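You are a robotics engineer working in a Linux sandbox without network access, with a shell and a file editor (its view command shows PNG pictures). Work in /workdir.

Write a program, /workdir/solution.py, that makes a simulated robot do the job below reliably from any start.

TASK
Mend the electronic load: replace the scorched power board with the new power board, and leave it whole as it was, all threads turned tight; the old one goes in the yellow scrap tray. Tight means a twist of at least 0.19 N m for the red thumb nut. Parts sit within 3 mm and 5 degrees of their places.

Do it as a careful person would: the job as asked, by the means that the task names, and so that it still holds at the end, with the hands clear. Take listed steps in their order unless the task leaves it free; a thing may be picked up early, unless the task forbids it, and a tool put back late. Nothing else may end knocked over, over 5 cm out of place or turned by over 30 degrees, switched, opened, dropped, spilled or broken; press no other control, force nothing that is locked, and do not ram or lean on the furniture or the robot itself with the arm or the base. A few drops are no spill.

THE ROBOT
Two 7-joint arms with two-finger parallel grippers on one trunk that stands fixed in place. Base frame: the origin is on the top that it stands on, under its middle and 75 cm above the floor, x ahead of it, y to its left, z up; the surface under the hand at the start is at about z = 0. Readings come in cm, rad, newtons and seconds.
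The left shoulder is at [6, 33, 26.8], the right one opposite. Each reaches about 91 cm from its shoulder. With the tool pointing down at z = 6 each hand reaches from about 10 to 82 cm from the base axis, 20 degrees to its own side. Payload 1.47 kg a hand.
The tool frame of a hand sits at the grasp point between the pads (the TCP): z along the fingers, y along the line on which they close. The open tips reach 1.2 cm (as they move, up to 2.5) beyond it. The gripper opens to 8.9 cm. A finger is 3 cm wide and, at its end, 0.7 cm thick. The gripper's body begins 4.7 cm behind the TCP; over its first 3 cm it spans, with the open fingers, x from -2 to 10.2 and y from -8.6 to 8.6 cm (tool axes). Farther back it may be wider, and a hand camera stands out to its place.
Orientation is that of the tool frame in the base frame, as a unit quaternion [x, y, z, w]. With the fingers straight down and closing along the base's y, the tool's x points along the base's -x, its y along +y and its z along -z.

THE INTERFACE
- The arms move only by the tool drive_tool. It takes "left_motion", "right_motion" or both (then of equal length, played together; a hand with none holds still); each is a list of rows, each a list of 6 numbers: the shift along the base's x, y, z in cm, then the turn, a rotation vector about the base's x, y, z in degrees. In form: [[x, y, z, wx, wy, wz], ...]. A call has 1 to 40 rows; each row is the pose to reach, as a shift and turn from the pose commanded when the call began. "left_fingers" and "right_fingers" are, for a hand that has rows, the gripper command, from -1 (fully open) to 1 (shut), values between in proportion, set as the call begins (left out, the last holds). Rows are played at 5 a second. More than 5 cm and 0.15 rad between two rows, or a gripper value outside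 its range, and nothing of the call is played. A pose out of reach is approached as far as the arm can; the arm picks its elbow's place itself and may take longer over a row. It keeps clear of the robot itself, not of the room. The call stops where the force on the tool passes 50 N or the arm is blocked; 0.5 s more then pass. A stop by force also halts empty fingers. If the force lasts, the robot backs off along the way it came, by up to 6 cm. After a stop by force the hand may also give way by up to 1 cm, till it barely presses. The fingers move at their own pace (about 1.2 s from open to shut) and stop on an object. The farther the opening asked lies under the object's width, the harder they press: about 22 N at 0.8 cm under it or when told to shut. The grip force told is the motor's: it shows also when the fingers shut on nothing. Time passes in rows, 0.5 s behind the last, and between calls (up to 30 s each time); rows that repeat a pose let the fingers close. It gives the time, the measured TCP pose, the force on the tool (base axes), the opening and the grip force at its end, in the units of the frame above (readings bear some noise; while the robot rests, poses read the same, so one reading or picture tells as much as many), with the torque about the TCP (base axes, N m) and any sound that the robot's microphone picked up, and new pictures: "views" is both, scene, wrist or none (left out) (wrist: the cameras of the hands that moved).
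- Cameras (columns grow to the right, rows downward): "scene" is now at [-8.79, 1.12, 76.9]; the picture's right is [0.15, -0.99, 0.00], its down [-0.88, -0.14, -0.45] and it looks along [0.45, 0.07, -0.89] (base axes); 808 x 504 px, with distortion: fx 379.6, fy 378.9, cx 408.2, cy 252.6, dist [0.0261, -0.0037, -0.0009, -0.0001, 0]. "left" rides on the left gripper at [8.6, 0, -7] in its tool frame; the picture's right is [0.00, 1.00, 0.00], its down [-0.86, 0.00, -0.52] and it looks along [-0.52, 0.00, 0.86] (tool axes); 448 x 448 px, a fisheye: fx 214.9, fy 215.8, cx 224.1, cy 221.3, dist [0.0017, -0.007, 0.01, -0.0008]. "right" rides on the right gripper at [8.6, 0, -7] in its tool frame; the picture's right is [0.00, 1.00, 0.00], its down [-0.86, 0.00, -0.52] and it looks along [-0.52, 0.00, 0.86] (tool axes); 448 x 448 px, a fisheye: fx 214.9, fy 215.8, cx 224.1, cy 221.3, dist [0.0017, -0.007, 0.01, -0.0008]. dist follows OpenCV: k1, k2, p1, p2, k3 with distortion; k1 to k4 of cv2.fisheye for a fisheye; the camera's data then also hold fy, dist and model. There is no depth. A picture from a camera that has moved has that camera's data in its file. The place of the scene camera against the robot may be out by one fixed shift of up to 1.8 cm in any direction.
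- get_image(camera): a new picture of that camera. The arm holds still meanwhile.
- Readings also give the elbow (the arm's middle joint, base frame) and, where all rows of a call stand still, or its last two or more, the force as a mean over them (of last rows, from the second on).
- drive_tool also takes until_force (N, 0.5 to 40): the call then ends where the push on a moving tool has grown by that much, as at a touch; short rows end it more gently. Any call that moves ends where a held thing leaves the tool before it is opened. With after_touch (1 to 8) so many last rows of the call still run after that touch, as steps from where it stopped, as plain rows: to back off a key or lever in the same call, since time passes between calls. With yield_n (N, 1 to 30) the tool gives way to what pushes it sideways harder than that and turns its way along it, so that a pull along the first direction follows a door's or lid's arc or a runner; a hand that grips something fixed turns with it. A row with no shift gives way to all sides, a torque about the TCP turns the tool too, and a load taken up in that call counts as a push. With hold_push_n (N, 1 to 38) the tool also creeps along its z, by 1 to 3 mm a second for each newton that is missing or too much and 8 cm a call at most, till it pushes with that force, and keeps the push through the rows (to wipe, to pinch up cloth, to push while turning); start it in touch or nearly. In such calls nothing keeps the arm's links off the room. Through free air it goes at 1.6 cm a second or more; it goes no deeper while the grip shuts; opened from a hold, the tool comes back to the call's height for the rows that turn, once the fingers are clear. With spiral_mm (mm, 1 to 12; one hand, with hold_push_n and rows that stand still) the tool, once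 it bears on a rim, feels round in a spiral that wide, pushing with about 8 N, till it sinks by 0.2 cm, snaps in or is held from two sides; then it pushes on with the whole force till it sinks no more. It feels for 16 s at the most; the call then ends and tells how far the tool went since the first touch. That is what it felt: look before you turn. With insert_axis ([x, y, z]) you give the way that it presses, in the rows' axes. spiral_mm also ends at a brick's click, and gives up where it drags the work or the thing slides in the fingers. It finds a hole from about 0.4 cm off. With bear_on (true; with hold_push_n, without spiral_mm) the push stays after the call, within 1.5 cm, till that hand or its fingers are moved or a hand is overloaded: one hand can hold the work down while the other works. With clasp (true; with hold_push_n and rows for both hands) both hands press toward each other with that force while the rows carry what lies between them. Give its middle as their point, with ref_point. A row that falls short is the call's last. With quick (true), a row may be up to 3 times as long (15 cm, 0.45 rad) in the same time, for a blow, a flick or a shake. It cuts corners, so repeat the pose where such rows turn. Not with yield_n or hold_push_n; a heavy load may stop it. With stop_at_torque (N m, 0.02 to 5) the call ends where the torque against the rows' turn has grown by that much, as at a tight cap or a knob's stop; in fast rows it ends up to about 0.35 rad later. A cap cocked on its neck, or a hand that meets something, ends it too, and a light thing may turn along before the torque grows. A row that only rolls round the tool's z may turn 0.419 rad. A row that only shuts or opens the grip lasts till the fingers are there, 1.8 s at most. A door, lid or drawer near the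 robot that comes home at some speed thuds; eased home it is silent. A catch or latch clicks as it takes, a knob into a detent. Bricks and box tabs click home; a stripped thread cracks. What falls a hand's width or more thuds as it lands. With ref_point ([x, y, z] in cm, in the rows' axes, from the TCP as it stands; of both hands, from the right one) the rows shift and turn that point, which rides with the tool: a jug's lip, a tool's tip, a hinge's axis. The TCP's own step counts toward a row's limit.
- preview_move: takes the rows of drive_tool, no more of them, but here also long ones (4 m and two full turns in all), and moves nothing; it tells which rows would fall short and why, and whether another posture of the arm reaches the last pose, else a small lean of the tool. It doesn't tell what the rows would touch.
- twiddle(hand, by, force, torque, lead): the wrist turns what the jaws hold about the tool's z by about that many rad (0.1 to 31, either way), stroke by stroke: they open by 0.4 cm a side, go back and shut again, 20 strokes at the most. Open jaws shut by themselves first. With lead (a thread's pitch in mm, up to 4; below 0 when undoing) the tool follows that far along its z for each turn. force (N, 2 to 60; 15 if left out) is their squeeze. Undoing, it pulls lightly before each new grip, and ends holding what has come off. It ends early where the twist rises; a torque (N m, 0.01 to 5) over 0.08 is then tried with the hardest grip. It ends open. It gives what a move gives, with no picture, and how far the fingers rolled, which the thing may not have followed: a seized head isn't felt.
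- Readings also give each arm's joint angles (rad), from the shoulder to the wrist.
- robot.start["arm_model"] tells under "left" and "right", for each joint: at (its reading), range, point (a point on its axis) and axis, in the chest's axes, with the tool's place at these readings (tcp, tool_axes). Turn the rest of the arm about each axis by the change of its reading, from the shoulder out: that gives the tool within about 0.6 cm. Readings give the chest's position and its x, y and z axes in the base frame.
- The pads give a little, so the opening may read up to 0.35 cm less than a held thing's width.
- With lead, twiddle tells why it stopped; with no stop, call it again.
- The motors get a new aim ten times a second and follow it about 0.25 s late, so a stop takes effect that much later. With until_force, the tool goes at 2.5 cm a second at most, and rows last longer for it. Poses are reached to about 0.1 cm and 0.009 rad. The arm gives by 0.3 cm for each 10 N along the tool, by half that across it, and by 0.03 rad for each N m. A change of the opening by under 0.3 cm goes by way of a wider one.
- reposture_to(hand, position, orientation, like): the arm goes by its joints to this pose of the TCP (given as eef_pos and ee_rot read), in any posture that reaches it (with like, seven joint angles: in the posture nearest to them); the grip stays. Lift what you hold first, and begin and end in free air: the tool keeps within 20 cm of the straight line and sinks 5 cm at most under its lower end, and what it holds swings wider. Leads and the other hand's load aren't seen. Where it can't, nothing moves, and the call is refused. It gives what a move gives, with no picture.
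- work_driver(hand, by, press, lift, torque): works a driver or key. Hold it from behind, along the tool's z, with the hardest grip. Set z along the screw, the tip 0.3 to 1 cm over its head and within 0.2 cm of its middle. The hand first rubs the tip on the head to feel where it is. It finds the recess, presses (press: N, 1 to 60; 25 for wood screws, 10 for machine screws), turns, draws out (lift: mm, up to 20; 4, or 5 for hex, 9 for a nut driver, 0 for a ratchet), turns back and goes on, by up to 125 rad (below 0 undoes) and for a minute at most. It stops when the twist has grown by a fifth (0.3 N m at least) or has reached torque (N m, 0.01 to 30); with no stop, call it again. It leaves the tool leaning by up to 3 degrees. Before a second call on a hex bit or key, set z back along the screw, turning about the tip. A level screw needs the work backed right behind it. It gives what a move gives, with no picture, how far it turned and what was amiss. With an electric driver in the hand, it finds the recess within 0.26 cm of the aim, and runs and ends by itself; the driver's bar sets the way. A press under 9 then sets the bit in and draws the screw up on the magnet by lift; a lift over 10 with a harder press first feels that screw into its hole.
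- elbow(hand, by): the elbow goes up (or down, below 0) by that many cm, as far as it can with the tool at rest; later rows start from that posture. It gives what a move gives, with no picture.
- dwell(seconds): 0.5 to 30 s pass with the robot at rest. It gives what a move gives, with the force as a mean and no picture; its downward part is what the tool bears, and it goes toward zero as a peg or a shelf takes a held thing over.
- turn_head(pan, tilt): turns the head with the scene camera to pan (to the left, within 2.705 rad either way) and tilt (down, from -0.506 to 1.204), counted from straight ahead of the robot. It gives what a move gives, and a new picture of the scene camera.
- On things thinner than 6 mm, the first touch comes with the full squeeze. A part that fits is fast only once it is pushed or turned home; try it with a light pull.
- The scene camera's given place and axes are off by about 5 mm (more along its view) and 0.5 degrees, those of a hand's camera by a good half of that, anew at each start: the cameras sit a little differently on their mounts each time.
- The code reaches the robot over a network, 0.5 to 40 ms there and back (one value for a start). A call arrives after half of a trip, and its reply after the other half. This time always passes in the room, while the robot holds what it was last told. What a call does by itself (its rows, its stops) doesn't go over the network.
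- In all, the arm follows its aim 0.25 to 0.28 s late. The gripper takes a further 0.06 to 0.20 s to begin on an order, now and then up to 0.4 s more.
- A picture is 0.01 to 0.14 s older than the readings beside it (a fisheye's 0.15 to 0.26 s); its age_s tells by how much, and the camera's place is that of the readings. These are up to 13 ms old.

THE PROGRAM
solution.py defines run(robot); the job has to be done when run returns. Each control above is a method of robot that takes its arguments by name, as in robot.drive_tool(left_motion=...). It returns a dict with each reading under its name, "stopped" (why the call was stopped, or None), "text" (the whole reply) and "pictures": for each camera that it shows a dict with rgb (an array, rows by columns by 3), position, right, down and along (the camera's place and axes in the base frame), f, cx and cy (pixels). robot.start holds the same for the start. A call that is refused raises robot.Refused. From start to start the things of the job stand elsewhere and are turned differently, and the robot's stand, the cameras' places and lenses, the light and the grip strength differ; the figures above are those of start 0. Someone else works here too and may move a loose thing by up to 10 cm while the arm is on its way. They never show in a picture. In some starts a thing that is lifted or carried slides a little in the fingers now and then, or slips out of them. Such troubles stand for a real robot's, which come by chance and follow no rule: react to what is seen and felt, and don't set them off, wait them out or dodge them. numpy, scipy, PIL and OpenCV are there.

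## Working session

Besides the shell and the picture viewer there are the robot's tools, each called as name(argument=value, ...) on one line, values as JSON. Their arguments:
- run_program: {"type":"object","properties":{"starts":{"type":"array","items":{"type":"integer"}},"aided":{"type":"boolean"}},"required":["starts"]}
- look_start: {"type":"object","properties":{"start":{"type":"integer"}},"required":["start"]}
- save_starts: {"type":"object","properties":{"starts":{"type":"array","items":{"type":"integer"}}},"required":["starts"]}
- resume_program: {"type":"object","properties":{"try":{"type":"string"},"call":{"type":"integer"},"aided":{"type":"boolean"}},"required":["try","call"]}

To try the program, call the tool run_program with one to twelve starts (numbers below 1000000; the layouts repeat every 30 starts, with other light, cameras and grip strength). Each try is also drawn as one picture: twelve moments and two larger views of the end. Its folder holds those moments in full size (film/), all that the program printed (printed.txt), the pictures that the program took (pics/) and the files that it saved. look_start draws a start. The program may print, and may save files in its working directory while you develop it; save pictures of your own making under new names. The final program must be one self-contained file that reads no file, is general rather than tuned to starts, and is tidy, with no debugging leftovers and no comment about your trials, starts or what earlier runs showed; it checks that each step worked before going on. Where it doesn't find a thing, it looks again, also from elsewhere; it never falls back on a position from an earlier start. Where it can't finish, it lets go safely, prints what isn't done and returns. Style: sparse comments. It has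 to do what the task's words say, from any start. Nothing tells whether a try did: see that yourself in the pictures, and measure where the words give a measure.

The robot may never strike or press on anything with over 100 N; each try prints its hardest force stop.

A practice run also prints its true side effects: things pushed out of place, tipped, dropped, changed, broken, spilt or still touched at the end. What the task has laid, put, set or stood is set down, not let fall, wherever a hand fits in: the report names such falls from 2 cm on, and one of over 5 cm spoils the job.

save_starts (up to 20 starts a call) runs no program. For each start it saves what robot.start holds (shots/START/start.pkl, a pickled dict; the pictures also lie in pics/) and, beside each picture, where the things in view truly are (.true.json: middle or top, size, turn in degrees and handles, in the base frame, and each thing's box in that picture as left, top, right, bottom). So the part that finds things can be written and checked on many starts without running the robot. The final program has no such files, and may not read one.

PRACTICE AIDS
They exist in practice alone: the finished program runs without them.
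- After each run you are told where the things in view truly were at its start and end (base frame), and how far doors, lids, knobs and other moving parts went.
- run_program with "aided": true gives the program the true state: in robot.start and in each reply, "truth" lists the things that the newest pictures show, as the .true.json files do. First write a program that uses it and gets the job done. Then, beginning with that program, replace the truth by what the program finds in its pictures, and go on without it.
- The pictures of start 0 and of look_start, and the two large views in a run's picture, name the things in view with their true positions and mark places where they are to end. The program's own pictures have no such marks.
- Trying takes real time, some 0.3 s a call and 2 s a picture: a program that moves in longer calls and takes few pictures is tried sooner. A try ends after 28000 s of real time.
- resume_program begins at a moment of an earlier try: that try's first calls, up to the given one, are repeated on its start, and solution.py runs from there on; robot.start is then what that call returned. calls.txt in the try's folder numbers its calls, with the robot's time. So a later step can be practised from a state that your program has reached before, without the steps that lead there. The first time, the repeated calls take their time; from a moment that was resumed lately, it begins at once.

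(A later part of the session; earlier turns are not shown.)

run_program(starts=[122,126,133,138,139,141,144,146,148,149,125,145])

```text
start 122: the program ran to its end; ended at 854 s after 584 calls; force stops 0; side effects: none; picture: runs/028_start122/film.png
truly, at the start (base frame, cm): new power board middle [20.6, 12.1, 0.9], turned 164.0 degrees; heat sink middle [37.4, 19.0, 6.5], turned -90.0 degrees; cooling fan middle [37.4, 19.0, 9.0], turned -90.0 degrees; red thumb nut middle [37.4, 24.6, 9.4], turned -90.0 degrees; red thumb nut middle [37.4, 13.4, 9.4], turned -90.0 degrees; scorched power board middle [36.0, 19.0, 5.5], turned -90.0 degrees; scrap top [43.0, 4.0, 0.4], turned -90.0 degrees; electronic load middle [36.0, 19.0, 4.6], turned -90.0 degrees; electronic load leaflet middle [63.7, 22.5, 13.3], turned -89.0 degrees; orange cube relay middle [40.5, -8.9, 2.9], turned -90.0 degrees; round buzzer middle [45.5, -8.9, 1.9], turned -90.0 degrees; yellow scrap tray middle [43.0, 4.0, 1.4], turned -90.0 degrees; red driver module middle [35.5, -8.9, 2.1], turned -90.0 degrees; purple driver module middle [45.5, -14.1, 2.1], turned -90.0 degrees; three-way terminal middle [40.5, -14.1, 2.1], turned -90.0 degrees; blue cube relay middle [30.5, -8.9, 2.9], turned -90.0 degrees
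truly, at the end (base frame, cm): new power board middle [36.0, 18.9, 5.5], turned -90.0 degrees; heat sink middle [37.4, 19.0, 6.5], turned 89.0 degrees; cooling fan middle [37.4, 19.0, 9.0], turned -91.0 degrees; white spacer middle [37.4, 13.3, 6.9], turned -51.0 degrees; red thumb nut middle [37.4, 24.6, 9.4], turned 154.0 degrees; red thumb nut middle [37.4, 13.4, 9.4], turned 153.0 degrees; scorched power board middle [44.1, 4.0, 1.3], turned -90.0 degrees; scrap top [43.0, 4.0, 0.4], turned -90.0 degrees; blue cube relay middle [30.5, -8.9, 2.9], turned -90.0 degrees; blue cube relay middle [25.5, -8.9, 2.9], turned -90.0 degrees; yellow flat fuse middle [30.5, -14.1, 2.1], turned -90.0 degrees; red driver module middle [35.5, -8.9, 2.1], turned -90.0 degrees; two-way terminal middle [25.5, -14.1, 2.1], turned -90.0 degrees; four-way terminal middle [35.5, -14.1, 2.1], turned -90.0 degrees; orange cube relay middle [40.5, -8.9, 2.9], turned -90.0 degrees; foam pad middle [35.5, -11.5, 0.8], turned -90.0 degrees
heat sink: it slipped out of the fingers
The load is mended.

start 126: the program ran to its end; ended at 774 s after 538 calls; force stops 0; side effects: none; picture: runs/028_start126/film.png
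truly, at the start (base frame, cm): new power board middle [16.3, 8.9, 0.9], turned -55.0 degrees; heat sink middle [37.4, 19.0, 6.5], turned -90.0 degrees; cooling fan middle [37.4, 19.0, 9.0], turned -90.0 degrees; white spacer middle [37.4, 13.4, 6.9], turned -90.0 degrees; red thumb nut middle [37.4, 24.6, 9.4], turned -90.0 degrees; red thumb nut middle [37.4, 13.4, 9.4], turned -90.0 degrees; scorched power board middle [36.0, 19.0, 5.5], turned -90.0 degrees; scrap top [43.0, 4.0, 0.4], turned -90.0 degrees; electronic load leaflet middle [61.4, 15.5, 13.3], turned -88.0 degrees; round buzzer middle [45.5, -8.9, 1.9], turned -90.0 degrees; orange cube relay middle [40.5, -8.9, 2.9], turned -90.0 degrees; purple driver module middle [45.5, -14.1, 2.1], turned -90.0 degrees; yellow scrap tray middle [43.0, 4.0, 1.4], turned -90.0 degrees; three-way terminal middle [40.5, -14.1, 2.1], turned -90.0 degrees; red driver module middle [35.5, -8.9, 2.1], turned -90.0 degrees; four-way terminal middle [35.5, -14.1, 2.1], turned -90.0 degrees
truly, at the end (base frame, cm): new power board middle [36.0, 18.9, 5.5], turned -91.0 degrees; heat sink middle [37.4, 18.9, 6.5], turned -91.0 degrees; cooling fan middle [37.5, 18.9, 9.0], turned -91.0 degrees; white spacer middle [37.3, 13.3, 6.9], turned -51.0 degrees; red thumb nut middle [37.5, 24.5, 9.4], turned 175.0 degrees; red thumb nut middle [37.4, 13.3, 9.4], turned 153.0 degrees; scorched power board middle [44.3, 4.0, 1.3], turned -90.0 degrees; scrap top [43.0, 4.0, 0.4], turned -90.0 degrees; blue cube relay middle [30.5, -8.9, 2.9], turned -90.0 degrees; blue cube relay middle [25.5, -8.9, 2.9], turned -90.0 degrees; yellow flat fuse middle [30.5, -14.1, 2.1], turned -90.0 degrees; red driver module middle [35.5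, -8.9, 2.1], turned -90.0 degrees; two-way terminal middle [25.5, -14.1, 2.1], turned -90.0 degrees; four-way terminal middle [35.5, -14.1, 2.1], turned -90.0 degrees; orange cube relay middle [40.5, -8.9, 2.9], turned -90.0 degrees; foam pad middle [35.5, -11.5, 0.8], turned -90.0 degrees
The load is mended.

start 133: the program ran to its end; ended at 832 s after 573 calls; force stops 0; side effects: none; picture: runs/028_start133/film.png
truly, at the start (base frame, cm): new power board middle [16.2, 7.5, 0.9], turned -10.0 degrees; heat sink middle [37.4, 19.0, 6.5], turned -90.0 degrees; cooling fan middle [37.4, 19.0, 9.0], turned -90.0 degrees; white spacer middle [37.4, 13.4, 6.9], turned -90.0 degrees; red thumb nut middle [37.4, 24.6, 9.4], turned -90.0 degrees; red thumb nut middle [37.4, 13.4, 9.4], turned -90.0 degrees; scorched power board middle [36.0, 19.0, 5.5], turned -90.0 degrees; scrap top [43.0, 4.0, 0.4], turned -90.0 degrees; round buzzer middle [45.5, -8.9, 1.9], turned -90.0 degrees; orange cube relay middle [40.5, -8.9, 2.9], turned -90.0 degrees; purple driver module middle [45.5, -14.1, 2.1], turned -90.0 degrees; yellow scrap tray middle [43.0, 4.0, 1.4], turned -90.0 degrees; electronic load middle [36.0, 19.0, 4.6], turned -90.0 degrees; three-way terminal middle [40.5, -14.1, 2.1], turned -90.0 degrees; red driver module middle [35.5, -8.9, 2.1], turned -90.0 degrees; four-way terminal middle [35.5, -14.1, 2.1], turned -90.0 degrees
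truly, at the end (base frame, cm): new power board middle [36.0, 18.9, 5.5], turned -91.0 degrees; heat sink middle [37.5, 18.9, 6.5], turned -90.0 degrees; cooling fan middle [37.4, 18.9, 9.0], turned -91.0 degrees; white spacer middle [37.4, 13.3, 6.9], turned -51.0 degrees; red thumb nut middle [37.4, 24.5, 9.4], turned -119.0 degrees; red thumb nut middle [37.4, 13.3, 9.4], turned -98.0 degrees; scorched power board middle [44.1, 4.1, 1.3], turned -90.0 degrees; scrap top [43.0, 4.0, 0.4], turned -90.0 degrees; blue cube relay middle [30.5, -8.9, 2.9], turned -90.0 degrees; blue cube relay middle [25.5, -8.9, 2.9], turned -90.0 degrees; yellow flat fuse middle [30.5, -14.1, 2.1], turned -90.0 degrees; red driver module middle [35.5, -8.9, 2.1], turned -90.0 degrees; two-way terminal middle [25.5, -14.1, 2.1], turned -90.0 degrees; four-way terminal middle [35.5, -14.1, 2.1], turned -90.0 degrees; orange cube relay middle [40.5, -8.9, 2.9], turned -90.0 degrees; foam pad middle [35.5, -11.5, 0.8], turned -90.0 degrees
heat sink: the hand did not get where it was sent
left nut: the left nut needs another grip
The load is mended.

start 138: the program ran to its end; ended at 776 s after 533 calls; force stops 0; side effects: none; picture: runs/028_start138/film.png
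truly, at the start (base frame, cm): new power board middle [8.4, 10.4, 0.9], turned -85.0 degrees; heat sink middle [37.4, 19.0, 6.5], turned -90.0 degrees; cooling fan middle [37.4, 19.0, 9.0], turned -90.0 degrees; red thumb nut middle [37.4, 24.6, 9.4], turned -90.0 degrees; red thumb nut middle [37.4, 13.4, 9.4], turned -90.0 degrees; scorched power board middle [36.0, 19.0, 5.5], turned -90.0 degrees; scrap top [43.0, 4.0, 0.4], turned -90.0 degrees; electronic load middle [36.0, 19.0, 4.6], turned -90.0 degrees; orange cube relay middle [40.5, -8.9, 2.9], turned -90.0 degrees; yellow scrap tray middle [43.0, 4.0, 1.4], turned -90.0 degrees; red driver module middle [35.5, -8.9, 2.1], turned -90.0 degrees; blue cube relay middle [30.5, -8.9, 2.9], turned -90.0 degrees; electronic load leaflet middle [61.4, 18.8, 13.3], turned -89.0 degrees; round buzzer middle [45.5, -8.9, 1.9], turned -90.0 degrees; blue cube relay middle [25.5, -8.9, 2.9], turned -90.0 degrees; three-way terminal middle [40.5, -14.1, 2.1], turned -90.0 degrees
truly, at the end (base frame, cm): new power board middle [36.0, 18.9, 5.5], turned -90.0 degrees; heat sink middle [37.4, 19.0, 6.5], turned -90.0 degrees; cooling fan middle [37.5, 18.9, 9.0], turned -90.0 degrees; white spacer middle [37.4, 13.3, 6.9], turned -69.0 degrees; red thumb nut middle [37.4, 24.5, 9.4], turned 167.0 degrees; red thumb nut middle [37.4, 13.3, 9.4], turned 156.0 degrees; scorched power board middle [44.2, 3.9, 1.3], turned -90.0 degrees; scrap top [43.0, 4.0, 0.4], turned -90.0 degrees; blue cube relay middle [30.5, -8.9, 2.9], turned -90.0 degrees; blue cube relay middle [25.5, -8.9, 2.9], turned -90.0 degrees; yellow flat fuse middle [30.5, -14.1, 2.1], turned -90.0 degrees; red driver module middle [35.5, -8.9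, 2.1], turned -90.0 degrees; two-way terminal middle [25.5, -14.1, 2.1], turned -90.0 degrees; four-way terminal middle [35.5, -14.1, 2.1], turned -90.0 degrees; orange cube relay middle [40.5, -8.9, 2.9], turned -90.0 degrees; foam pad middle [35.5, -11.5, 0.8], turned -90.0 degrees
The load is mended.

start 139: the program ran to its end; ended at 803 s after 559 calls; force stops 0; side effects: none; picture: runs/028_start139/film.png
truly, at the start (base frame, cm): new power board middle [22.3, 9.0, 0.9], turned -144.0 degrees; heat sink middle [37.4, 19.0, 6.5], turned -90.0 degrees; cooling fan middle [37.4, 19.0, 9.0], turned -90.0 degrees; white spacer middle [37.4, 13.4, 6.9], turned -90.0 degrees; red thumb nut middle [37.4, 24.6, 9.4], turned -90.0 degrees; red thumb nut middle [37.4, 13.4, 9.4], turned -90.0 degrees; scorched power board middle [36.0, 19.0, 5.5], turned -90.0 degrees; scrap top [43.0, 4.0, 0.4], turned -90.0 degrees; orange cube relay middle [40.5, -8.9, 2.9], turned -90.0 degrees; blue cube relay middle [30.5, -8.9, 2.9], turned -90.0 degrees; red driver module middle [35.5, -8.9, 2.1], turned -90.0 degrees; round buzzer middle [45.5, -8.9, 1.9], turned -90.0 degrees; three-way terminal middle [40.5, -14.1, 2.1], turned -90.0 degrees; four-way terminal middle [35.5, -14.1, 2.1], turned -90.0 degrees; blue cube relay middle [25.5, -8.9, 2.9], turned -90.0 degrees; purple driver module middle [45.5, -14.1, 2.1], turned -90.0 degrees
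truly, at the end (base frame, cm): new power board middle [36.1, 19.0, 5.5], turned -91.0 degrees; heat sink middle [37.5, 19.0, 6.5], turned -90.0 degrees; cooling fan middle [37.5, 19.0, 9.0], turned -90.0 degrees; white spacer middle [37.4, 13.5, 6.9], turned -51.0 degrees; red thumb nut middle [37.5, 24.6, 9.4], turned 78.0 degrees; red thumb nut middle [37.4, 13.4, 9.4], turned -171.0 degrees; scorched power board middle [44.2, 4.0, 1.3], turned -90.0 degrees; scrap top [43.0, 4.0, 0.4], turned -90.0 degrees; blue cube relay middle [30.5, -8.9, 2.9], turned -90.0 degrees; blue cube relay middle [25.5, -8.9, 2.9], turned -90.0 degrees; yellow flat fuse middle [30.5, -14.1, 2.1], turned -90.0 degrees; red driver module middle [35.5, -8.9, 2.1], turned -90.0 degrees; two-way terminal middle [25.5, -14.1, 2.1], turned -90.0 degrees; four-way terminal middle [35.5, -14.1, 2.1], turned -90.0 degrees; orange cube relay middle [40.5, -8.9, 2.9], turned -90.0 degrees; foam pad middle [35.5, -11.5, 0.8], turned -90.0 degrees
The load is mended.

start 141: the program ran to its end; ended at 825 s after 555 calls; force stops 0; side effects: none; picture: runs/028_start141/film.png
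truly, at the start (base frame, cm): new power board middle [17.8, 20.9, 0.9], turned 16.0 degrees; heat sink middle [37.4, 19.0, 6.5], turned -90.0 degrees; cooling fan middle [37.4, 19.0, 9.0], turned -90.0 degrees; white spacer middle [37.4, 13.4, 6.9], turned -90.0 degrees; red thumb nut middle [37.4, 24.6, 9.4], turned -90.0 degrees; red thumb nut middle [37.4, 13.4, 9.4], turned -90.0 degrees; scorched power board middle [36.0, 19.0, 5.5], turned -90.0 degrees; scrap top [43.0, 4.0, 0.4], turned -90.0 degrees; orange cube relay middle [40.5, -8.9, 2.9], turned -90.0 degrees; round buzzer middle [45.5, -8.9, 1.9], turned -90.0 degrees; yellow scrap tray middle [43.0, 4.0, 1.4], turned -90.0 degrees; purple driver module middle [45.5, -14.1, 2.1], turned -90.0 degrees; red driver module middle [35.5, -8.9, 2.1], turned -90.0 degrees; three-way terminal middle [40.5, -14.1, 2.1], turned -90.0 degrees; blue cube relay middle [30.5, -8.9, 2.9], turned -90.0 degrees; four-way terminal middle [35.5, -14.1, 2.1], turned -90.0 degrees
truly, at the end (base frame, cm): new power board middle [35.9, 18.8, 5.5], turned -91.0 degrees; heat sink middle [37.3, 18.9, 6.5], turned -91.0 degrees; cooling fan middle [37.3, 18.8, 9.0], turned -91.0 degrees; white spacer middle [37.2, 13.3, 6.9], turned -52.0 degrees; red thumb nut middle [37.4, 24.5, 9.4], turned 174.0 degrees; red thumb nut middle [37.3, 13.3, 9.4], turned 157.0 degrees; scorched power board middle [44.2, 4.1, 1.3], turned -90.0 degrees; scrap top [43.0, 4.0, 0.4], turned -90.0 degrees; blue cube relay middle [30.5, -8.9, 2.9], turned -90.0 degrees; blue cube relay middle [25.5, -8.9, 2.9], turned -90.0 degrees; yellow flat fuse middle [30.5, -14.1, 2.1], turned -90.0 degrees; red driver module middle [35.5, -8.9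, 2.1], turned -90.0 degrees; two-way terminal middle [25.5, -14.1, 2.1], turned -90.0 degrees; four-way terminal middle [35.5, -14.1, 2.1], turned -90.0 degrees; orange cube relay middle [40.5, -8.9, 2.9], turned -90.0 degrees; foam pad middle [35.5, -11.5, 0.8], turned -90.0 degrees
heat sink: the hand did not get where it was sent
The load is mended.

start 144: the program ran to its end; ended at 853 s after 603 calls; force stops 0; side effects: none; picture: runs/028_start144/film.png
truly, at the start (base frame, cm): new power board middle [21.7, 12.7, 0.9], turned -176.0 degrees; heat sink middle [37.4, 19.0, 6.5], turned -90.0 degrees; cooling fan middle [37.4, 19.0, 9.0], turned -90.0 degrees; white spacer middle [37.4, 24.6, 6.9], turned -90.0 degrees; red thumb nut middle [37.4, 24.6, 9.4], turned -90.0 degrees; red thumb nut middle [37.4, 13.4, 9.4], turned -90.0 degrees; scorched power board middle [36.0, 19.0, 5.5], turned -90.0 degrees; scrap top [43.0, 4.0, 0.4], turned -90.0 degrees; electronic load middle [36.0, 19.0, 4.6], turned -90.0 degrees; electronic load leaflet middle [65.0, 22.8, 13.3], turned -89.0 degrees; orange cube relay middle [40.5, -8.9, 2.9], turned -90.0 degrees; round buzzer middle [45.5, -8.9, 1.9], turned -90.0 degrees; yellow scrap tray middle [43.0, 4.0, 1.4], turned -90.0 degrees; red driver module middle [35.5, -8.9, 2.1], turned -90.0 degrees; purple driver module middle [45.5, -14.1, 2.1], turned -90.0 degrees; three-way terminal middle [40.5, -14.1, 2.1], turned -90.0 degrees
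truly, at the end (base frame, cm): new power board middle [36.0, 18.9, 5.5], turned -90.0 degrees; heat sink middle [37.4, 19.0, 6.5], turned -91.0 degrees; cooling fan middle [37.4, 19.0, 9.0], turned -91.0 degrees; white spacer middle [37.4, 24.5, 6.9], turned 130.0 degrees; white spacer middle [37.5, 13.4, 6.9], turned -66.0 degrees; red thumb nut middle [37.4, 24.6, 9.4], turned 124.0 degrees; red thumb nut middle [37.4, 13.4, 9.4], turned 74.0 degrees; scorched power board middle [44.1, 4.0, 1.3], turned -90.0 degrees; scrap top [43.0, 4.0, 0.4], turned -90.0 degrees; blue cube relay middle [30.5, -8.9, 2.9], turned -90.0 degrees; blue cube relay middle [25.5, -8.9, 2.9], turned -90.0 degrees; yellow flat fuse middle [30.5, -14.1, 2.1], turned -90.0 degrees; red driver module middle [35.5, -8.9, 2.1], turned -90.0 degrees; two-way terminal middle [25.5, -14.1, 2.1], turned -90.0 degrees; four-way terminal middle [35.5, -14.1, 2.1], turned -90.0 degrees; orange cube relay middle [40.5, -8.9, 2.9], turned -90.0 degrees
The load is mended.

start 146: the program ran to its end; ended at 990 s after 664 calls; force stops 0; side effects: none; picture: runs/028_start146/film.png
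truly, at the start (base frame, cm): new power board middle [17.9, 5.6, 0.9], turned 119.0 degrees; heat sink middle [37.4, 19.0, 6.5], turned -90.0 degrees; cooling fan middle [37.4, 19.0, 9.0], turned -90.0 degrees; white spacer middle [37.4, 24.6, 6.9], turned -90.0 degrees; red thumb nut middle [37.4, 24.6, 9.4], turned -90.0 degrees; red thumb nut middle [37.4, 13.4, 9.4], turned -90.0 degrees; scorched power board middle [36.0, 19.0, 5.5], turned -90.0 degrees; scrap top [43.0, 4.0, 0.4], turned -90.0 degrees; electronic load middle [36.0, 19.0, 4.6], turned -90.0 degrees; orange cube relay middle [40.5, -8.9, 2.9], turned -90.0 degrees; round buzzer middle [45.5, -8.9, 1.9], turned -90.0 degrees; electronic load leaflet middle [61.3, 13.9, 13.3], turned -88.0 degrees; yellow scrap tray middle [43.0, 4.0, 1.4], turned -90.0 degrees; purple driver module middle [45.5, -14.1, 2.1], turned -90.0 degrees; red driver module middle [35.5, -8.9, 2.1], turned -90.0 degrees; three-way terminal middle [40.5, -14.1, 2.1], turned -90.0 degrees
truly, at the end (base frame, cm): new power board middle [35.9, 18.9, 5.5], turned -90.0 degrees; heat sink middle [37.3, 18.9, 6.5], turned -90.0 degrees; cooling fan middle [37.3, 18.8, 9.0], turned -90.0 degrees; white spacer middle [37.2, 24.5, 6.9], turned -50.0 degrees; white spacer middle [37.2, 13.1, 6.9], turned -50.0 degrees; red thumb nut middle [37.2, 24.4, 9.4], turned 166.0 degrees; red thumb nut middle [37.2, 13.2, 9.4], turned 157.0 degrees; scorched power board middle [44.1, 4.0, 1.3], turned -90.0 degrees; scrap top [43.0, 4.0, 0.4], turned -90.0 degrees; blue cube relay middle [30.5, -8.9, 2.9], turned -90.0 degrees; blue cube relay middle [25.5, -8.9, 2.9], turned -90.0 degrees; yellow flat fuse middle [30.5, -14.1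, 2.1], turned -90.0 degrees; red driver module middle [35.5, -8.9, 2.1], turned -90.0 degrees; two-way terminal middle [25.5, -14.1, 2.1], turned -90.0 degrees; four-way terminal middle [35.5, -14.1, 2.1], turned -90.0 degrees; orange cube relay middle [40.5, -8.9, 2.9], turned -90.0 degrees
heat sink: it slipped out of the fingers
heat sink: the hand did not get where it was sent
heat sink: the hand did not get where it was sent
The load is mended.

start 148: the program ran to its end; ended at 816 s after 563 calls; force stops 0; side effects: none; picture: runs/028_start148/film.png
truly, at the start (base frame, cm): new power board middle [1.1, 12.2, 0.9], turned 51.0 degrees; heat sink middle [27.4, 19.0, 6.5], turned -90.0 degrees; cooling fan middle [27.4, 19.0, 9.0], turned -90.0 degrees; white spacer middle [27.4, 24.6, 6.9], turned -90.0 degrees; white spacer middle [27.4, 13.4, 6.9], turned -90.0 degrees; red thumb nut middle [27.4, 24.6, 9.4], turned -90.0 degrees; red thumb nut middle [27.4, 13.4, 9.4], turned -90.0 degrees; scorched power board middle [26.0, 19.0, 5.5], turned -90.0 degrees; scrap top [33.0, 4.0, 0.4], turned -90.0 degrees; electronic load leaflet middle [53.2, 15.0, 13.3], turned -98.0 degrees; electronic load middle [26.0, 19.0, 4.6], turned -90.0 degrees; round buzzer middle [35.5, -8.9, 1.9], turned -90.0 degrees; yellow scrap tray middle [33.0, 4.0, 1.4], turned -90.0 degrees; orange cube relay middle [30.5, -8.9, 2.9], turned -90.0 degrees; purple driver module middle [35.5, -14.1, 2.1], turned -90.0 degrees; three-way terminal middle [30.5, -14.1, 2.1], turned -90.0 degrees
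truly, at the end (base frame, cm): new power board middle [25.9, 18.9, 5.5], turned -90.0 degrees; heat sink middle [27.3, 18.9, 6.5], turned -90.0 degrees; cooling fan middle [27.3, 19.0, 9.0], turned -90.0 degrees; white spacer middle [27.3, 24.5, 6.9], turned -51.0 degrees; white spacer middle [27.3, 13.3, 6.9], turned -50.0 degrees; red thumb nut middle [27.3, 24.6, 9.4], turned -41.0 degrees; red thumb nut middle [27.3, 13.4, 9.4], turned 148.0 degrees; scorched power board middle [34.1, 3.9, 1.3], turned -90.0 degrees; scrap top [33.0, 4.0, 0.4], turned -90.0 degrees; orange cube relay middle [30.5, -8.9, 2.9], turned -90.0 degrees; red driver module middle [25.5, -8.9, 2.1], turned -90.0 degrees; round buzzer middle [35.5, -8.9, 1.9], turned -90.0 degrees; three-way terminal middle [30.5, -14.1, 2.1], turned -90.0 degrees; blue cube relay middle [20.5, -8.9, 2.9], turned -90.0 degrees; four-way terminal middle [25.5, -14.1, 2.1], turned -90.0 degrees; purple driver module middle [35.5, -14.1, 2.1], turned -90.0 degrees
heat sink: it slipped out of the fingers
The load is mended.

start 149: the program ran to its end; ended at 849 s after 571 calls; force stops 0; side effects: none; picture: runs/028_start149/film.png
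truly, at the start (base frame, cm): new power board middle [23.0, 13.6, 0.9], turned 119.0 degrees; heat sink middle [37.4, 19.0, 6.5], turned -90.0 degrees; cooling fan middle [37.4, 19.0, 9.0], turned -90.0 degrees; white spacer middle [37.4, 13.4, 6.9], turned -90.0 degrees; red thumb nut middle [37.4, 24.6, 9.4], turned -90.0 degrees; red thumb nut middle [37.4, 13.4, 9.4], turned -90.0 degrees; scorched power board middle [36.0, 19.0, 5.5], turned -90.0 degrees; scrap top [43.0, 4.0, 0.4], turned -90.0 degrees; orange cube relay middle [40.5, -8.9, 2.9], turned -90.0 degrees; round buzzer middle [45.5, -8.9, 1.9], turned -90.0 degrees; yellow scrap tray middle [43.0, 4.0, 1.4], turned -90.0 degrees; purple driver module middle [45.5, -14.1, 2.1], turned -90.0 degrees; red driver module middle [35.5, -8.9, 2.1], turned -90.0 degrees; three-way terminal middle [40.5, -14.1, 2.1], turned -90.0 degrees; electronic load middle [36.0, 19.0, 4.6], turned -90.0 degrees; blue cube relay middle [30.5, -8.9, 2.9], turned -90.0 degrees
truly, at the end (base frame, cm): new power board middle [35.8, 18.8, 5.5], turned -91.0 degrees; heat sink middle [37.3, 18.8, 6.5], turned -91.0 degrees; cooling fan middle [37.3, 18.8, 9.0], turned -92.0 degrees; white spacer middle [37.2, 13.2, 6.9], turned -51.0 degrees; red thumb nut middle [37.4, 24.4, 9.4], turned 132.0 degrees; red thumb nut middle [37.2, 13.2, 9.4], turned 140.0 degrees; scorched power board middle [44.0, 4.1, 1.3], turned -90.0 degrees; scrap top [43.0, 4.0, 0.4], turned -90.0 degrees; blue cube relay middle [30.5, -8.9, 2.9], turned -90.0 degrees; blue cube relay middle [25.5, -8.9, 2.9], turned -90.0 degrees; yellow flat fuse middle [30.5, -14.1, 2.1], turned -90.0 degrees; red driver module middle [35.5, -8.9, 2.1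], turned -90.0 degrees; two-way terminal middle [25.5, -14.1, 2.1], turned -90.0 degrees; four-way terminal middle [35.5, -14.1, 2.1], turned -90.0 degrees; orange cube relay middle [40.5, -8.9, 2.9], turned -90.0 degrees; foam pad middle [35.5, -11.5, 0.8], turned -90.0 degrees
right spacer: the hand did not get where it was sent
The load is mended.

start 125: the program ran to its end; ended at 916 s after 661 calls; force stops 0; side effects: none; picture: runs/028_start125/film.png
truly, at the start (base frame, cm): new power board middle [19.3, 23.8, 0.9], turned 121.0 degrees; heat sink middle [37.4, 19.0, 6.5], turned -90.0 degrees; cooling fan middle [37.4, 19.0, 9.0], turned -90.0 degrees; red thumb nut middle [37.4, 24.6, 9.4], turned -90.0 degrees; red thumb nut middle [37.4, 13.4, 9.4], turned -90.0 degrees; scorched power board middle [36.0, 19.0, 5.5], turned -90.0 degrees; scrap top [43.0, 4.0, 0.4], turned -90.0 degrees; orange cube relay middle [40.5, -8.9, 2.9], turned -90.0 degrees; yellow scrap tray middle [43.0, 4.0, 1.4], turned -90.0 degrees; red driver module middle [35.5, -8.9, 2.1], turned -90.0 degrees; blue cube relay middle [30.5, -8.9, 2.9], turned -90.0 degrees; round buzzer middle [45.5, -8.9, 1.9], turned -90.0 degrees; electronic load middle [36.0, 19.0, 4.6], turned -90.0 degrees; blue cube relay middle [25.5, -8.9, 2.9], turned -90.0 degrees; three-way terminal middle [40.5, -14.1, 2.1], turned -90.0 degrees; foam pad middle [35.5, -11.5, 0.8], turned -90.0 degrees
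truly, at the end (base frame, cm): new power board middle [36.0, 19.0, 5.5], turned -90.0 degrees; heat sink middle [37.4, 19.0, 6.5], turned -90.0 degrees; cooling fan middle [37.5, 19.0, 9.0], turned -90.0 degrees; white spacer middle [37.5, 13.4, 6.9], turned -50.0 degrees; red thumb nut middle [37.4, 24.6, 9.4], turned -89.0 degrees; red thumb nut middle [37.4, 13.4, 9.4], turned 142.0 degrees; scorched power board middle [44.1, 4.1, 1.3], turned -90.0 degrees; scrap top [43.0, 4.0, 0.4], turned -90.0 degrees; blue cube relay middle [30.5, -8.9, 2.9], turned -90.0 degrees; blue cube relay middle [25.5, -8.9, 2.9], turned -90.0 degrees; yellow flat fuse middle [30.5, -14.1, 2.1], turned -90.0 degrees; red driver module middle [35.5, -8.9, 2.1], turned -90.0 degrees; two-way terminal middle [25.5, -14.1, 2.1], turned -90.0 degrees; four-way terminal middle [35.5, -14.1, 2.1], turned -90.0 degrees; orange cube relay middle [40.5, -8.9, 2.9], turned -90.0 degrees; foam pad middle [35.5, -11.5, 0.8], turned -90.0 degrees
new board: it slipped out of the fingers
new board: the new board does not go onto its place
The load is mended.

start 145: the program ran to its end; ended at 811 s after 554 calls; force stops 0; side effects: none; picture: runs/028_start145/film.png
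truly, at the start (base frame, cm): new power board middle [22.3, 4.2, 0.9], turned -81.0 degrees; heat sink middle [37.4, 19.0, 6.5], turned -90.0 degrees; cooling fan middle [37.4, 19.0, 9.0], turned -90.0 degrees; red thumb nut middle [37.4, 24.6, 9.4], turned -90.0 degrees; red thumb nut middle [37.4, 13.4, 9.4], turned -90.0 degrees; scorched power board middle [36.0, 19.0, 5.5], turned -90.0 degrees; scrap top [43.0, 4.0, 0.4], turned -90.0 degrees; electronic load middle [36.0, 19.0, 4.6], turned -90.0 degrees; electronic load leaflet middle [68.1, 23.6, 13.3], turned -90.0 degrees; orange cube relay middle [40.5, -8.9, 2.9], turned -90.0 degrees; yellow scrap tray middle [43.0, 4.0, 1.4], turned -90.0 degrees; round buzzer middle [45.5, -8.9, 1.9], turned -90.0 degrees; red driver module middle [35.5, -8.9, 2.1], turned -90.0 degrees; purple driver module middle [45.5, -14.1, 2.1], turned -90.0 degrees; three-way terminal middle [40.5, -14.1, 2.1], turned -90.0 degrees; blue cube relay middle [30.5, -8.9, 2.9], turned -90.0 degrees
truly, at the end (base frame, cm): new power board middle [36.0, 19.0, 5.5], turned -91.0 degrees; heat sink middle [37.4, 19.0, 6.5], turned -90.0 degrees; cooling fan middle [37.4, 19.0, 9.0], turned -91.0 degrees; white spacer middle [37.3, 13.4, 6.9], turned -51.0 degrees; red thumb nut middle [37.4, 24.6, 9.4], turned 174.0 degrees; red thumb nut middle [37.4, 13.4, 9.4], turned 150.0 degrees; scorched power board middle [44.2, 4.0, 1.3], turned -90.0 degrees; scrap top [43.0, 4.0, 0.4], turned -90.0 degrees; blue cube relay middle [30.5, -8.9, 2.9], turned -90.0 degrees; blue cube relay middle [25.5, -8.9, 2.9], turned -90.0 degrees; yellow flat fuse middle [30.5, -14.1, 2.1], turned -90.0 degrees; red driver module middle [35.5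, -8.9, 2.1], turned -90.0 degrees; two-way terminal middle [25.5, -14.1, 2.1], turned -90.0 degrees; four-way terminal middle [35.5, -14.1, 2.1], turned -90.0 degrees; orange cube relay middle [40.5, -8.9, 2.9], turned -90.0 degrees; foam pad middle [35.5, -11.5, 0.8], turned -90.0 degrees
The load is mended.
```

```bash
cd /workdir; wc -l src/*.py; ls runs | tail -15; for s in 133 141 146 149; do echo == $s; grep -v " go \[" runs/028_start$s/notes.txt | grep -n -i -B3 -A3 "did not get\|ODD\|leant" | cut -c1-260 | head -50; done
```

```text
  174 src/a_geometry.py
  157 src/b_parts.py
  256 src/c_vision.py
  158 src/d_arm.py
   71 src/e_bench.py
  901 src/f_job.py
 1717 total
025_start77
026_start115
027_start77
028_start122
028_start125
028_start126
028_start133
028_start138
028_start139
028_start141
028_start144
028_start145
028_start146
028_start148
028_start149
== 133
99- 307   32  436.8 hold heat sink [0.37 0.58] [ 0.12  0.02 -0.05] [-0.06 -1.79 -0.08]
100- 307   32  436.8 spot load [0.9] [35.92 19.02 -0.  ] -0.5 0.1
101- 309   32  440.7 lower heat sink True 2.89 [0.31 0.39]
102: 310   32  461.0 ODD [('the right tool went since the first touch', [0.11, -0.12, -0.03])]
103- 310   32  461.0 spiral -0.03 None
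104: 313   32  465.1 TROUBLE heat sink the hand did not get where it was sent
105- 316   32  467.2 grasp heat sink [0 0 0 0]
106- 317   32  467.2 travel 0 3 top 14.5
107- 321   33  470.5 spot load [0.9] [35.99 18.88  0.  ] -0.8 0.21
--
109- 329   34  479.8 hold heat sink [0.53 0.55] [-0.04  0.03 -0.02] [-0.2  -0.68  0.24]
110- 329   34  479.8 spot load [0.93] [35.99 18.92  0.  ] -0.6 0.07
111- 331   34  483.7 lower heat sink True 2.96 [-0.16  0.21]
112: 332   34  491.0 ODD [('the right tool went since the first touch', [0.09, -0.04, -2.92])]
113- 332   34  491.0 spiral -0.01 stopped in row 3 (right hand): it sank and bears again, or is held from two sides; the commanded pose is now the measured one
114- 336   35  494.9 spot load [0.93] [35.97 18.88  0.  ] -0.9 0.06
115- 336   35  494.9 seat heat sink 0.49 [0.08 0.09 0.07] [-0.36  0.19 -0.03]
--
121- 349   37  510.5 hold right spacer [0.21 0.24] [-0.19 -0.01  0.09] [-0.02 -0.78  0.  ]
122- 349   37  510.5 spot load [0.92] [36.02 18.9   0.  ] -0.4 0.11
123- 351   37  514.6 lower right spacer True 1.8 [0.46 0.15]
124: 352   37  521.6 ODD [('the right tool went since the first touch', [0.06, 0.1, 0.0])]
125- 352   37  521.6 spiral 0.0 stopped in row 3 (right hand): it sank and bears again, or is held from two sides; the commanded pose is now the measured one
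126- 356   38  525.5 spot load [0.9] [36.05 18.91  0.  ] -0.4 0.09
127- 356   38  525.5 seat right spacer 0.6 [ 0.11  0.   -0.04] [-0.32 -0.21 -0.03]
== 141
99- 309   32  444.8 hold heat sink [0.62 0.63] [ 0.05 -0.01 -0.07] [0.07 0.42 0.05]
100- 309   32  444.8 spot load [0.98] [35.9  18.88  0.  ] -1.0 0.06
101- 311   32  448.7 lower heat sink True 2.92 [ 0.32 -0.07]
102: 312   32  469.2 ODD [('the right tool went since the first touch', [0.0, -0.01, -0.03])]
103- 312   32  469.2 spiral -0.04 None
104: 315   32  473.2 TROUBLE heat sink the hand did not get where it was sent
105- 318   32  475.3 grasp heat sink [0 0 0 0]
106- 319   32  475.3 travel 0 3 top 14.5
107- 323   33  478.6 spot load [0.96] [35.9  18.86  0.  ] -1.1 0.04
--
109- 331   34  488.0 hold heat sink [0.62 0.66] [ 0.09 -0.02 -0.06] [0.1  0.27 0.12]
110- 331   34  488.0 spot load [0.94] [35.9  18.87  0.  ] -1.1 0.03
111- 333   34  491.9 lower heat sink True 2.89 [0.45 1.42]
112: 334   34  500.6 ODD [('the right tool went since the first touch', [-0.06, 0.14, -2.73])]
113- 334   34  500.6 spiral 0.13 stopped in row 3 (right hand): it sank and bears again, or is held from two sides; the commanded pose is now the measured one
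114- 338   35  504.9 spot load [0.92] [35.92 18.85  0.  ] -1.1 0.02
115- 338   35  504.9 seat heat sink 0.52 [0.07 0.04 0.01] [1.27 0.16 1.37]
--
121- 353   37  521.6 hold right spacer [0.18 0.2 ] [-0.05 -0.   -0.02] [-0.   -0.61  0.  ]
122- 353   37  521.6 spot load [0.98] [35.97 18.87  0.  ] -0.7 0.12
123- 355   37  526.0 lower right spacer True 1.48 [0.   0.66]
124: 356   37  532.8 ODD [('the right tool went since the first touch', [0.04, 0.12, 0.0])]
125- 356   37  532.8 spiral 0.02 stopped in row 3 (right hand): it sank and bears again, or is held from two sides; the commanded pose is now the measured one
126- 360   38  536.7 spot load [0.97] [35.97 18.89  0.  ] -0.7 0.06
127- 360   38  536.7 seat right spacer 0.55 [ 0.01  0.02 -0.08] [-0.27 -0.57 -0.03]
--
136- 379   41  555.9 hold left spacer [0.15 0.23] [ 0.15 -0.   -0.36] [-0.   -2.58  0.  ]
137- 379   41  555.9 spot load [0.79] [35.92 18.91  0.  ] -0.6 0.05
138- 381   41  559.6 lower left spacer True 2.69 [0.43 0.43]
139: 382   41  570.8 ODD [('the right tool went since the first touch', [-0.02, -0.02, 0.0])]
140- 382   41  570.8 spiral 0.02 stopped in row 3 (right hand): it sank and bears again, or is held from two sides; the commanded pose is now the measured one
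141- 386   42  574.8 spot load [0.69 0.55 0.55 0.36 0.34 0.27 0.32] [35.88 18.88  0.  ] -0.7 0.06
142- 386   42  574.8 seat left spacer 0.41 [-0.03 -0.02  0.07] [-0.12 -0.09 -0.03]
== 146
114- 338   37  486.0 hold heat sink [0.65 0.65] [-0.01  0.01 -0.  ] [ 0.02 -0.07 -0.07]
115- 338   37  486.0 spot load [0.99] [36.12 18.99  0.  ] -0.6 0.04
116- 340   37  489.9 lower heat sink True 2.91 [-0.24  0.55]
117: 341   37  510.3 ODD [('the right tool went since the first touch', [-0.14, -0.04, -0.03])]
118- 341   37  510.3 spiral -0.01 None
119: 344   37  514.2 TROUBLE heat sink the hand did not get where it was sent
120- 347   37  516.4 grasp heat sink [0 0 0 0]
121- 348   37  516.4 travel 0 3 top 14.8
122- 352   38  519.8 spot load [0.96] [36.01 18.94  0.  ] 0.0 0.22
--
124- 360   39  529.2 hold heat sink [0.63 0.67] [ 0.06  0.03 -0.03] [-0.16  0.2   0.24]
125- 360   39  529.2 spot load [0.94] [36.   18.93  0.  ] -0.1 0.03
126- 362   39  534.5 lower heat sink True 0.47 [-0.14 -0.52]
127: 363   39  552.2 ODD [('the right tool went since the first touch', [0.02, -0.02, -0.06])]
128- 363   39  552.2 spiral -0.06 None
129: 366   39  557.4 TROUBLE heat sink the hand did not get where it was sent
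130- 369   39  559.5 grasp heat sink [0 0 0 0]
131- 370   39  559.5 travel 0 3 top 14.4
132- 374   40  562.9 spot load [0.96] [36.   18.94  0.  ] -0.0 0.01
--
134- 382   41  572.3 hold heat sink [0.66 0.69] [ 0.06  0.01 -0.05] [ 0.11 -0.08  0.06]
135- 382   41  572.3 spot load [0.95] [35.99 18.92  0.  ] -0.1 0.03
136- 384   41  576.3 lower heat sink True 2.9 [-0.02  0.62]
137: 385   41  581.3 ODD [('the right tool went since the first touch', [0.01, -0.05, -2.3])]
138- 385   41  581.3 spiral 0.59 stopped in row 3 (right hand): it sank and bears again, or is held from two sides; the commanded pose is now the measured one
139- 388   42  585.4 hold heat sink [0.25 0.44] [-0.17  0.    0.45] [ 0.04 -1.23  0.09]
140- 388   42  585.4 spot load [0.92] [35.98 18.92  0.  ] -0.2 0.04
141- 390   42  590.6 lower heat sink True 0.51 [ 0.15 -0.17]
142: 391   42  602.4 ODD [('the right tool went since the first touch', [0.01, -0.04, -0.06])]
143- 391   42  602.4 spiral 0.47 stopped in row 3 (right hand): it sank and bears again, or is held from two sides; the commanded pose is now the measured one
144- 394   42  607.4 lower heat sink True 4.16 [ 0.61 -0.27]
145- 397   42  611.2 lower heat sink True 3.9 [-0.48 -0.2 ]
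146- 400   42  615.1 lower heat sink True 3.57 [ 0.52 -0.2 ]
147: 401   42  621.1 ODD [('the right tool went since the first touch', [0.0, -0.1, -2.99])]
148- 401   42  621.1 spiral 0.46 stopped in row 3 (right hand): it sank and bears again, or is held from two sides; the commanded pose is now the measured one
149- 404   43  625.1 hold heat sink [0.19 0.7 ] [0.13 0.01 0.42] [ 0.11 -0.11 -0.03]
150- 404   43  625.1 spot load [0.97] [35.92 18.81  0.  ] -0.5 0.18
151- 406   43  628.5 lower heat sink True 3.69 [-0.28 -0.14]
152- 409   43  632.6 lower heat sink True 3.88 [-0.27  0.84]
153- 412   43  637.3 lower heat sink True 3.2 [ 0.04 -0.38]
154: 413   43  645.5 ODD [('the right tool went since the first touch', [-0.07, 0.14, -2.88])]
155- 413   43  645.5 spiral 0.11 stopped in row 3 (right hand): it sank and bears again, or is held from two sides; the commanded pose is now the measured one
156- 417   44  649.2 spot load [0.9] [35.89 18.8   0.  ] -0.6 0.06
157- 417   44  649.2 seat heat sink 0.57 [0.03 0.11 0.08] [-0.02 -0.1   0.63]
--
163- 430   46  663.6 hold right spacer [0.2 0.2] [ 0.09  0.   -0.13] [ 0.02 -1.74  0.  ]
164- 430   46  663.6 spot load [0.99] [35.93 18.83  0.  ] -0.3 0.08
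165- 432   46  669.0 lower right spacer True 0.3 [0.47 0.11]
166: 433   46  673.6 ODD [('the right tool went since the first touch', [-0.09, -0.13, 0.0])]
167- 433   46  673.6 spiral 0.01 stopped in row 3 (right hand): it sank and bears again, or is held from two sides; the commanded pose is now the measured one
== 149
118- 345   37  494.4 hold right spacer [0.21 0.23] [-0.13 -0.01  0.03] [-0.02 -0.45  0.  ]
119- 345   37  494.4 spot load [0.91] [35.91 18.98 -0.  ] -0.1 0.04
120- 347   37  498.4 lower right spacer True 2.0 [0.84 0.26]
121: 348   37  520.1 ODD [('the right tool went since the first touch', [-0.05, -0.09, -0.01])]
122- 348   37  520.1 spiral 0.03 None
123: 351   37  524.5 TROUBLE right spacer the hand did not get where it was sent
124- 354   37  526.6 grasp right spacer [360.   0.   0.   0.]
125- 355   37  526.6 travel 0 3 top 14.8
126- 359   38  530.2 spot load [0.98] [35.86 18.88 -0.  ] -0.6 0.17
--
128- 367   39  538.9 hold right spacer [0.27 0.27] [-0.09 -0.01  0.09] [-0.   -0.46  0.  ]
129- 367   39  538.9 spot load [0.9] [35.81 18.9  -0.  ] -0.5 0.08
130- 369   39  542.7 lower right spacer True 2.52 [ 0.1  -0.46]
131: 370   39  547.5 ODD [('the right tool went since the first touch', [0.07, 0.02, -2.43])]
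132- 370   39  547.5 spiral -0.0 stopped in row 3 (right hand): it sank and bears again, or is held from two sides; the commanded pose is now the measured one
133- 374   40  551.5 spot load [0.91] [35.89 18.9  -0.  ] -0.6 0.07
134- 374   40  551.5 seat right spacer 0.57 [ 0.01  0.01 -0.08] [-0.36 -0.14  0.02]
--
140- 389   42  569.2 hold left spacer [0.14 0.2 ] [ 0.02 -0.01 -0.14] [ 0.01 -0.97 -0.  ]
141- 389   42  569.2 spot load [0.81] [35.83 18.88 -0.  ] -0.6 0.05
142- 391   42  573.1 lower left spacer True 2.46 [-0.47  0.47]
143: 392   42  585.2 ODD [('the right tool went since the first touch', [0.08, 0.05, 0.0])]
144- 392   42  585.2 spiral 0.01 stopped in row 3 (right hand): it sank and bears again, or is held from two sides; the commanded pose is now the measured one
145- 396   43  589.2 spot load [0.63 0.66 0.39 0.66 0.32 0.46 0.34] [35.86 18.93 -0.  ] -1.0 0.1
146- 396   43  589.2 seat left spacer 0.43 [ 0.02  0.02 -0.04] [-0.29  0.06 -0.01]
```

```bash
cd /workdir; cat src/d_arm.py
```

```text
# ---------------------------------------------------------------- the arm

LEFT_FOLDED = (-1.6, -0.08, 1.8, 0.65, 0.0, 2.2, 2.7)
YAW_RANGE = 158
OUT_OF_REACH = 'out of reach'


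def line(A, B, step):
    count = max(1, math.ceil(norm(B[:3, 3] - A[:3, 3]) / step))
    return [pose(A[:3, 3] + (B[:3, 3] - A[:3, 3]) * (i + 1) / count, B[:3, :3]) for i in range(count)]


def gripper_command(opening):
    return float(np.clip(1 - opening / 4.44, -1, 1))


def rows_from(start, poses):
    rows, before = [], np.zeros(3)
    for T in poses:
        v = rotvec(T[:3, :3] @ start[:3, :3].T)
        before = min(v, v - 360 * v / (norm(v) + 1e-12), key=lambda w: norm(w - before))
        rows.append([*map(float, T[:3, 3] - start[:3, 3]), *map(float, before)])
    return rows


class Arm:
    """The right arm. `aim` is the pose last commanded, `tool` the measured one."""

    def __init__(self, robot):
        self.robot, self.reply = robot, robot.start
        self.shoulder = np.add(robot.start['arm_model']['right']['point'][0], robot.start['chest position'])
        self.aim = self.tool
        self.holding = None

    def hand(self, side):
        return pose(self.reply[f'{side}_eef_pos'], Rotation.from_quat(self.reply[f'{side}_ee_rot']).as_matrix())

    @property
    def tool(self):
        return self.hand('right')

    @property
    def opening(self):
        return self.reply['right_opening']

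    def call(self, name, **arguments):
        self.reply = getattr(self.robot, name)(**arguments)
        return self.reply['stopped']

    def picture(self, camera):
        return self.robot.get_image(camera=camera)['pictures'][camera]

    def fold_left(self):
        """Put the left arm up, out of the way of the right one and of the head's view."""
        for place in (self.hand('left')[:3, 3] * [1, 1, 0] + UP * 40, (38, 25, 44)):
            start = self.hand('left')
            rows = rows_from(start, line(start, pose(place, start[:3, :3]), 3))
            if self.call('drive_tool', left_motion=rows, until_force=15):
                raise Trouble('the left hand met something')
        model, T = self.robot.start['arm_model']['left'], pose(self.robot.start['chest position'])
        for point, axis, at, angle in zip(model['point'], model['axis'], model['at'], LEFT_FOLDED):
            T = T @ twist(np.r_[point, np.array(axis) / norm(axis) * (angle - at)]) @ pose(-np.array(point))
        T = T @ pose(model['tcp'], np.transpose(model['tool_axes']))
        self.call('reposture_to', hand='left', position=T[:3, 3].tolist(), like=list(LEFT_FOLDED),
                  orientation=Rotation.from_matrix(T[:3, :3]).as_quat().tolist())
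        if norm(self.hand('left')[:3, 3] - T[:3, 3]) > 5:
            raise Trouble('the left arm did not fold')

    def middle_yaw(self, T):
        """The yaw at which the last joint stands in the middle of its range."""
        return heading(T[:3, 3] - 15 * T[:3, 2] - self.shoulder) - 180

    def attitude(self, T):
        """The yaw, counted as the last joint has to turn, and the lean as a rotation vector."""
        *_, z, w = Rotation.from_matrix(T[:3, :3] @ DOWN).as_quat()
        yaw = self.middle_yaw(T) + wrap(2 * math.degrees(math.atan2(z, w)) - self.middle_yaw(T))
        return yaw, rotvec(turn('z', -yaw) @ T[:3, :3] @ DOWN)

    def between(self, A, B, step, degrees=8):
        (yaw0, lean0), (yaw1, lean1) = self.attitude(A), self.attitude(B)
        count = math.ceil(max(norm(B[:3, 3] - A[:3, 3]) / step, math.hypot(yaw1 - yaw0, norm(lean1 - lean0)) / degrees, 1))
        return [pose(A[:3, 3] + t * (B[:3, 3] - A[:3, 3]), turn('z', yaw0 + t * (yaw1 - yaw0))
                     @ Rotation.from_rotvec(lean0 + t * (lean1 - lean0), degrees=True).as_matrix() @ DOWN)
                for t in np.arange(1, count + 1) / count]

    def through(self, stops, step, degrees=8):
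        path = [self.aim]
        for stop in stops:
            path += self.between(path[-1], stop, step, degrees)
        return path

    def short_rows(self, poses):
        """The numbers, from 1, of the poses that the arm would not reach if it went through them."""
        try:
            text = self.robot.preview_move(right_motion=rows_from(self.aim, poses))['text']
        except self.robot.Refused:
            return set(range(1, len(poses) + 1))
        if 'fall short' not in text:
            return set()
        return {int(n) for n in re.findall(r'\d+', text.split('(')[0])}

    def play(self, poses, **options):
        """Go through the poses; tells why it stopped early, if it did."""
        while poses:
            start = self.aim
            swept = np.cumsum([norm(rotvec(B[:3, :3] @ A[:3, :3].T)) for A, B in zip([start] + poses, poses[:40])])
            count = max(1, int((swept < 176).sum()))
            stopped = self.call('drive_tool', right_motion=rows_from(start, poses[:count]), **options)
            self.aim, played, poses = poses[count - 1], [start] + poses[:count], poses[count:]
            short = [text for key, text in self.reply.items() if 'out of reach' in key]
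            if short:
                stopped = OUT_OF_REACH
                self.back_off(played[:int(re.search(r'\d+', short[0])[0])])
            elif stopped and 'on the row' in stopped:
                way = self.aim[:3, 3] - start[:3, 3]
                self.aim = pose(self.aim[:3, 3] + way * (way @ (self.tool - self.aim)[:3, 3]) / (way @ way), self.aim[:3, :3])
            elif stopped:
                self.aim = self.tool
            if self.holding and (self.opening < self.holding - 0.7 or stopped and 'left the tool' in stopped):
                self.holding = None
                raise Lost('it slipped out of the fingers')
            if stopped:
                return stopped
        return None

    def back_off(self, poses):
        """Return through the last poses that were reached, since from the limit few ways lead on."""
        self.aim = self.tool
        self.call('drive_tool', right_motion=rows_from(self.aim, self.through(poses[::-1][:4], 3)[1:]))
        self.aim = self.tool

    def go(self, poses, **options):
        """Move through free air and come to rest."""
        stopped = self.play(poses + poses[-1:] * 2, **options)
        error = np.r_[(self.tool - self.aim)[:3, 3], np.radians(rotvec(self.tool[:3, :3] @ self.aim[:3, :3].T))]
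        note('go', self.aim[:3, 3], round(self.attitude(self.aim)[0]), 'err', error[:3] * 10, np.degrees(error[3:]), stopped)  #dev
        if stopped or norm(error[:3]) > 0.5 or norm(error[3:]) > 0.04:
            self.aim = self.tool
            raise Trouble('the hand did not get where it was sent')
        # Stops leave the robot's own aim a little unknown; the readings bring it back.
        self.aim = pose(self.aim[:3, 3] + error[:3] / 4, twist(error / 4)[:3, :3] @ self.aim[:3, :3])

    def meets(self, goal, force, step=0.4):
        """Go straight toward a place until the force has grown; tells why it stopped early, if it did."""
        return self.play(line(self.aim, pose(goal[:3, 3], self.aim[:3, :3]), step), until_force=force)

    def rise(self, by, force, step=0.4):
        return self.meets(raised(self.aim, by), force, step)

    def grip(self, opening):
        self.holding = None
        self.play([self.aim], right_fingers=gripper_command(opening))

    def force(self):
        self.call('dwell', seconds=0.5)
        return np.array(self.reply.get('right_mean force', self.reply['right_wrist_force']))
```

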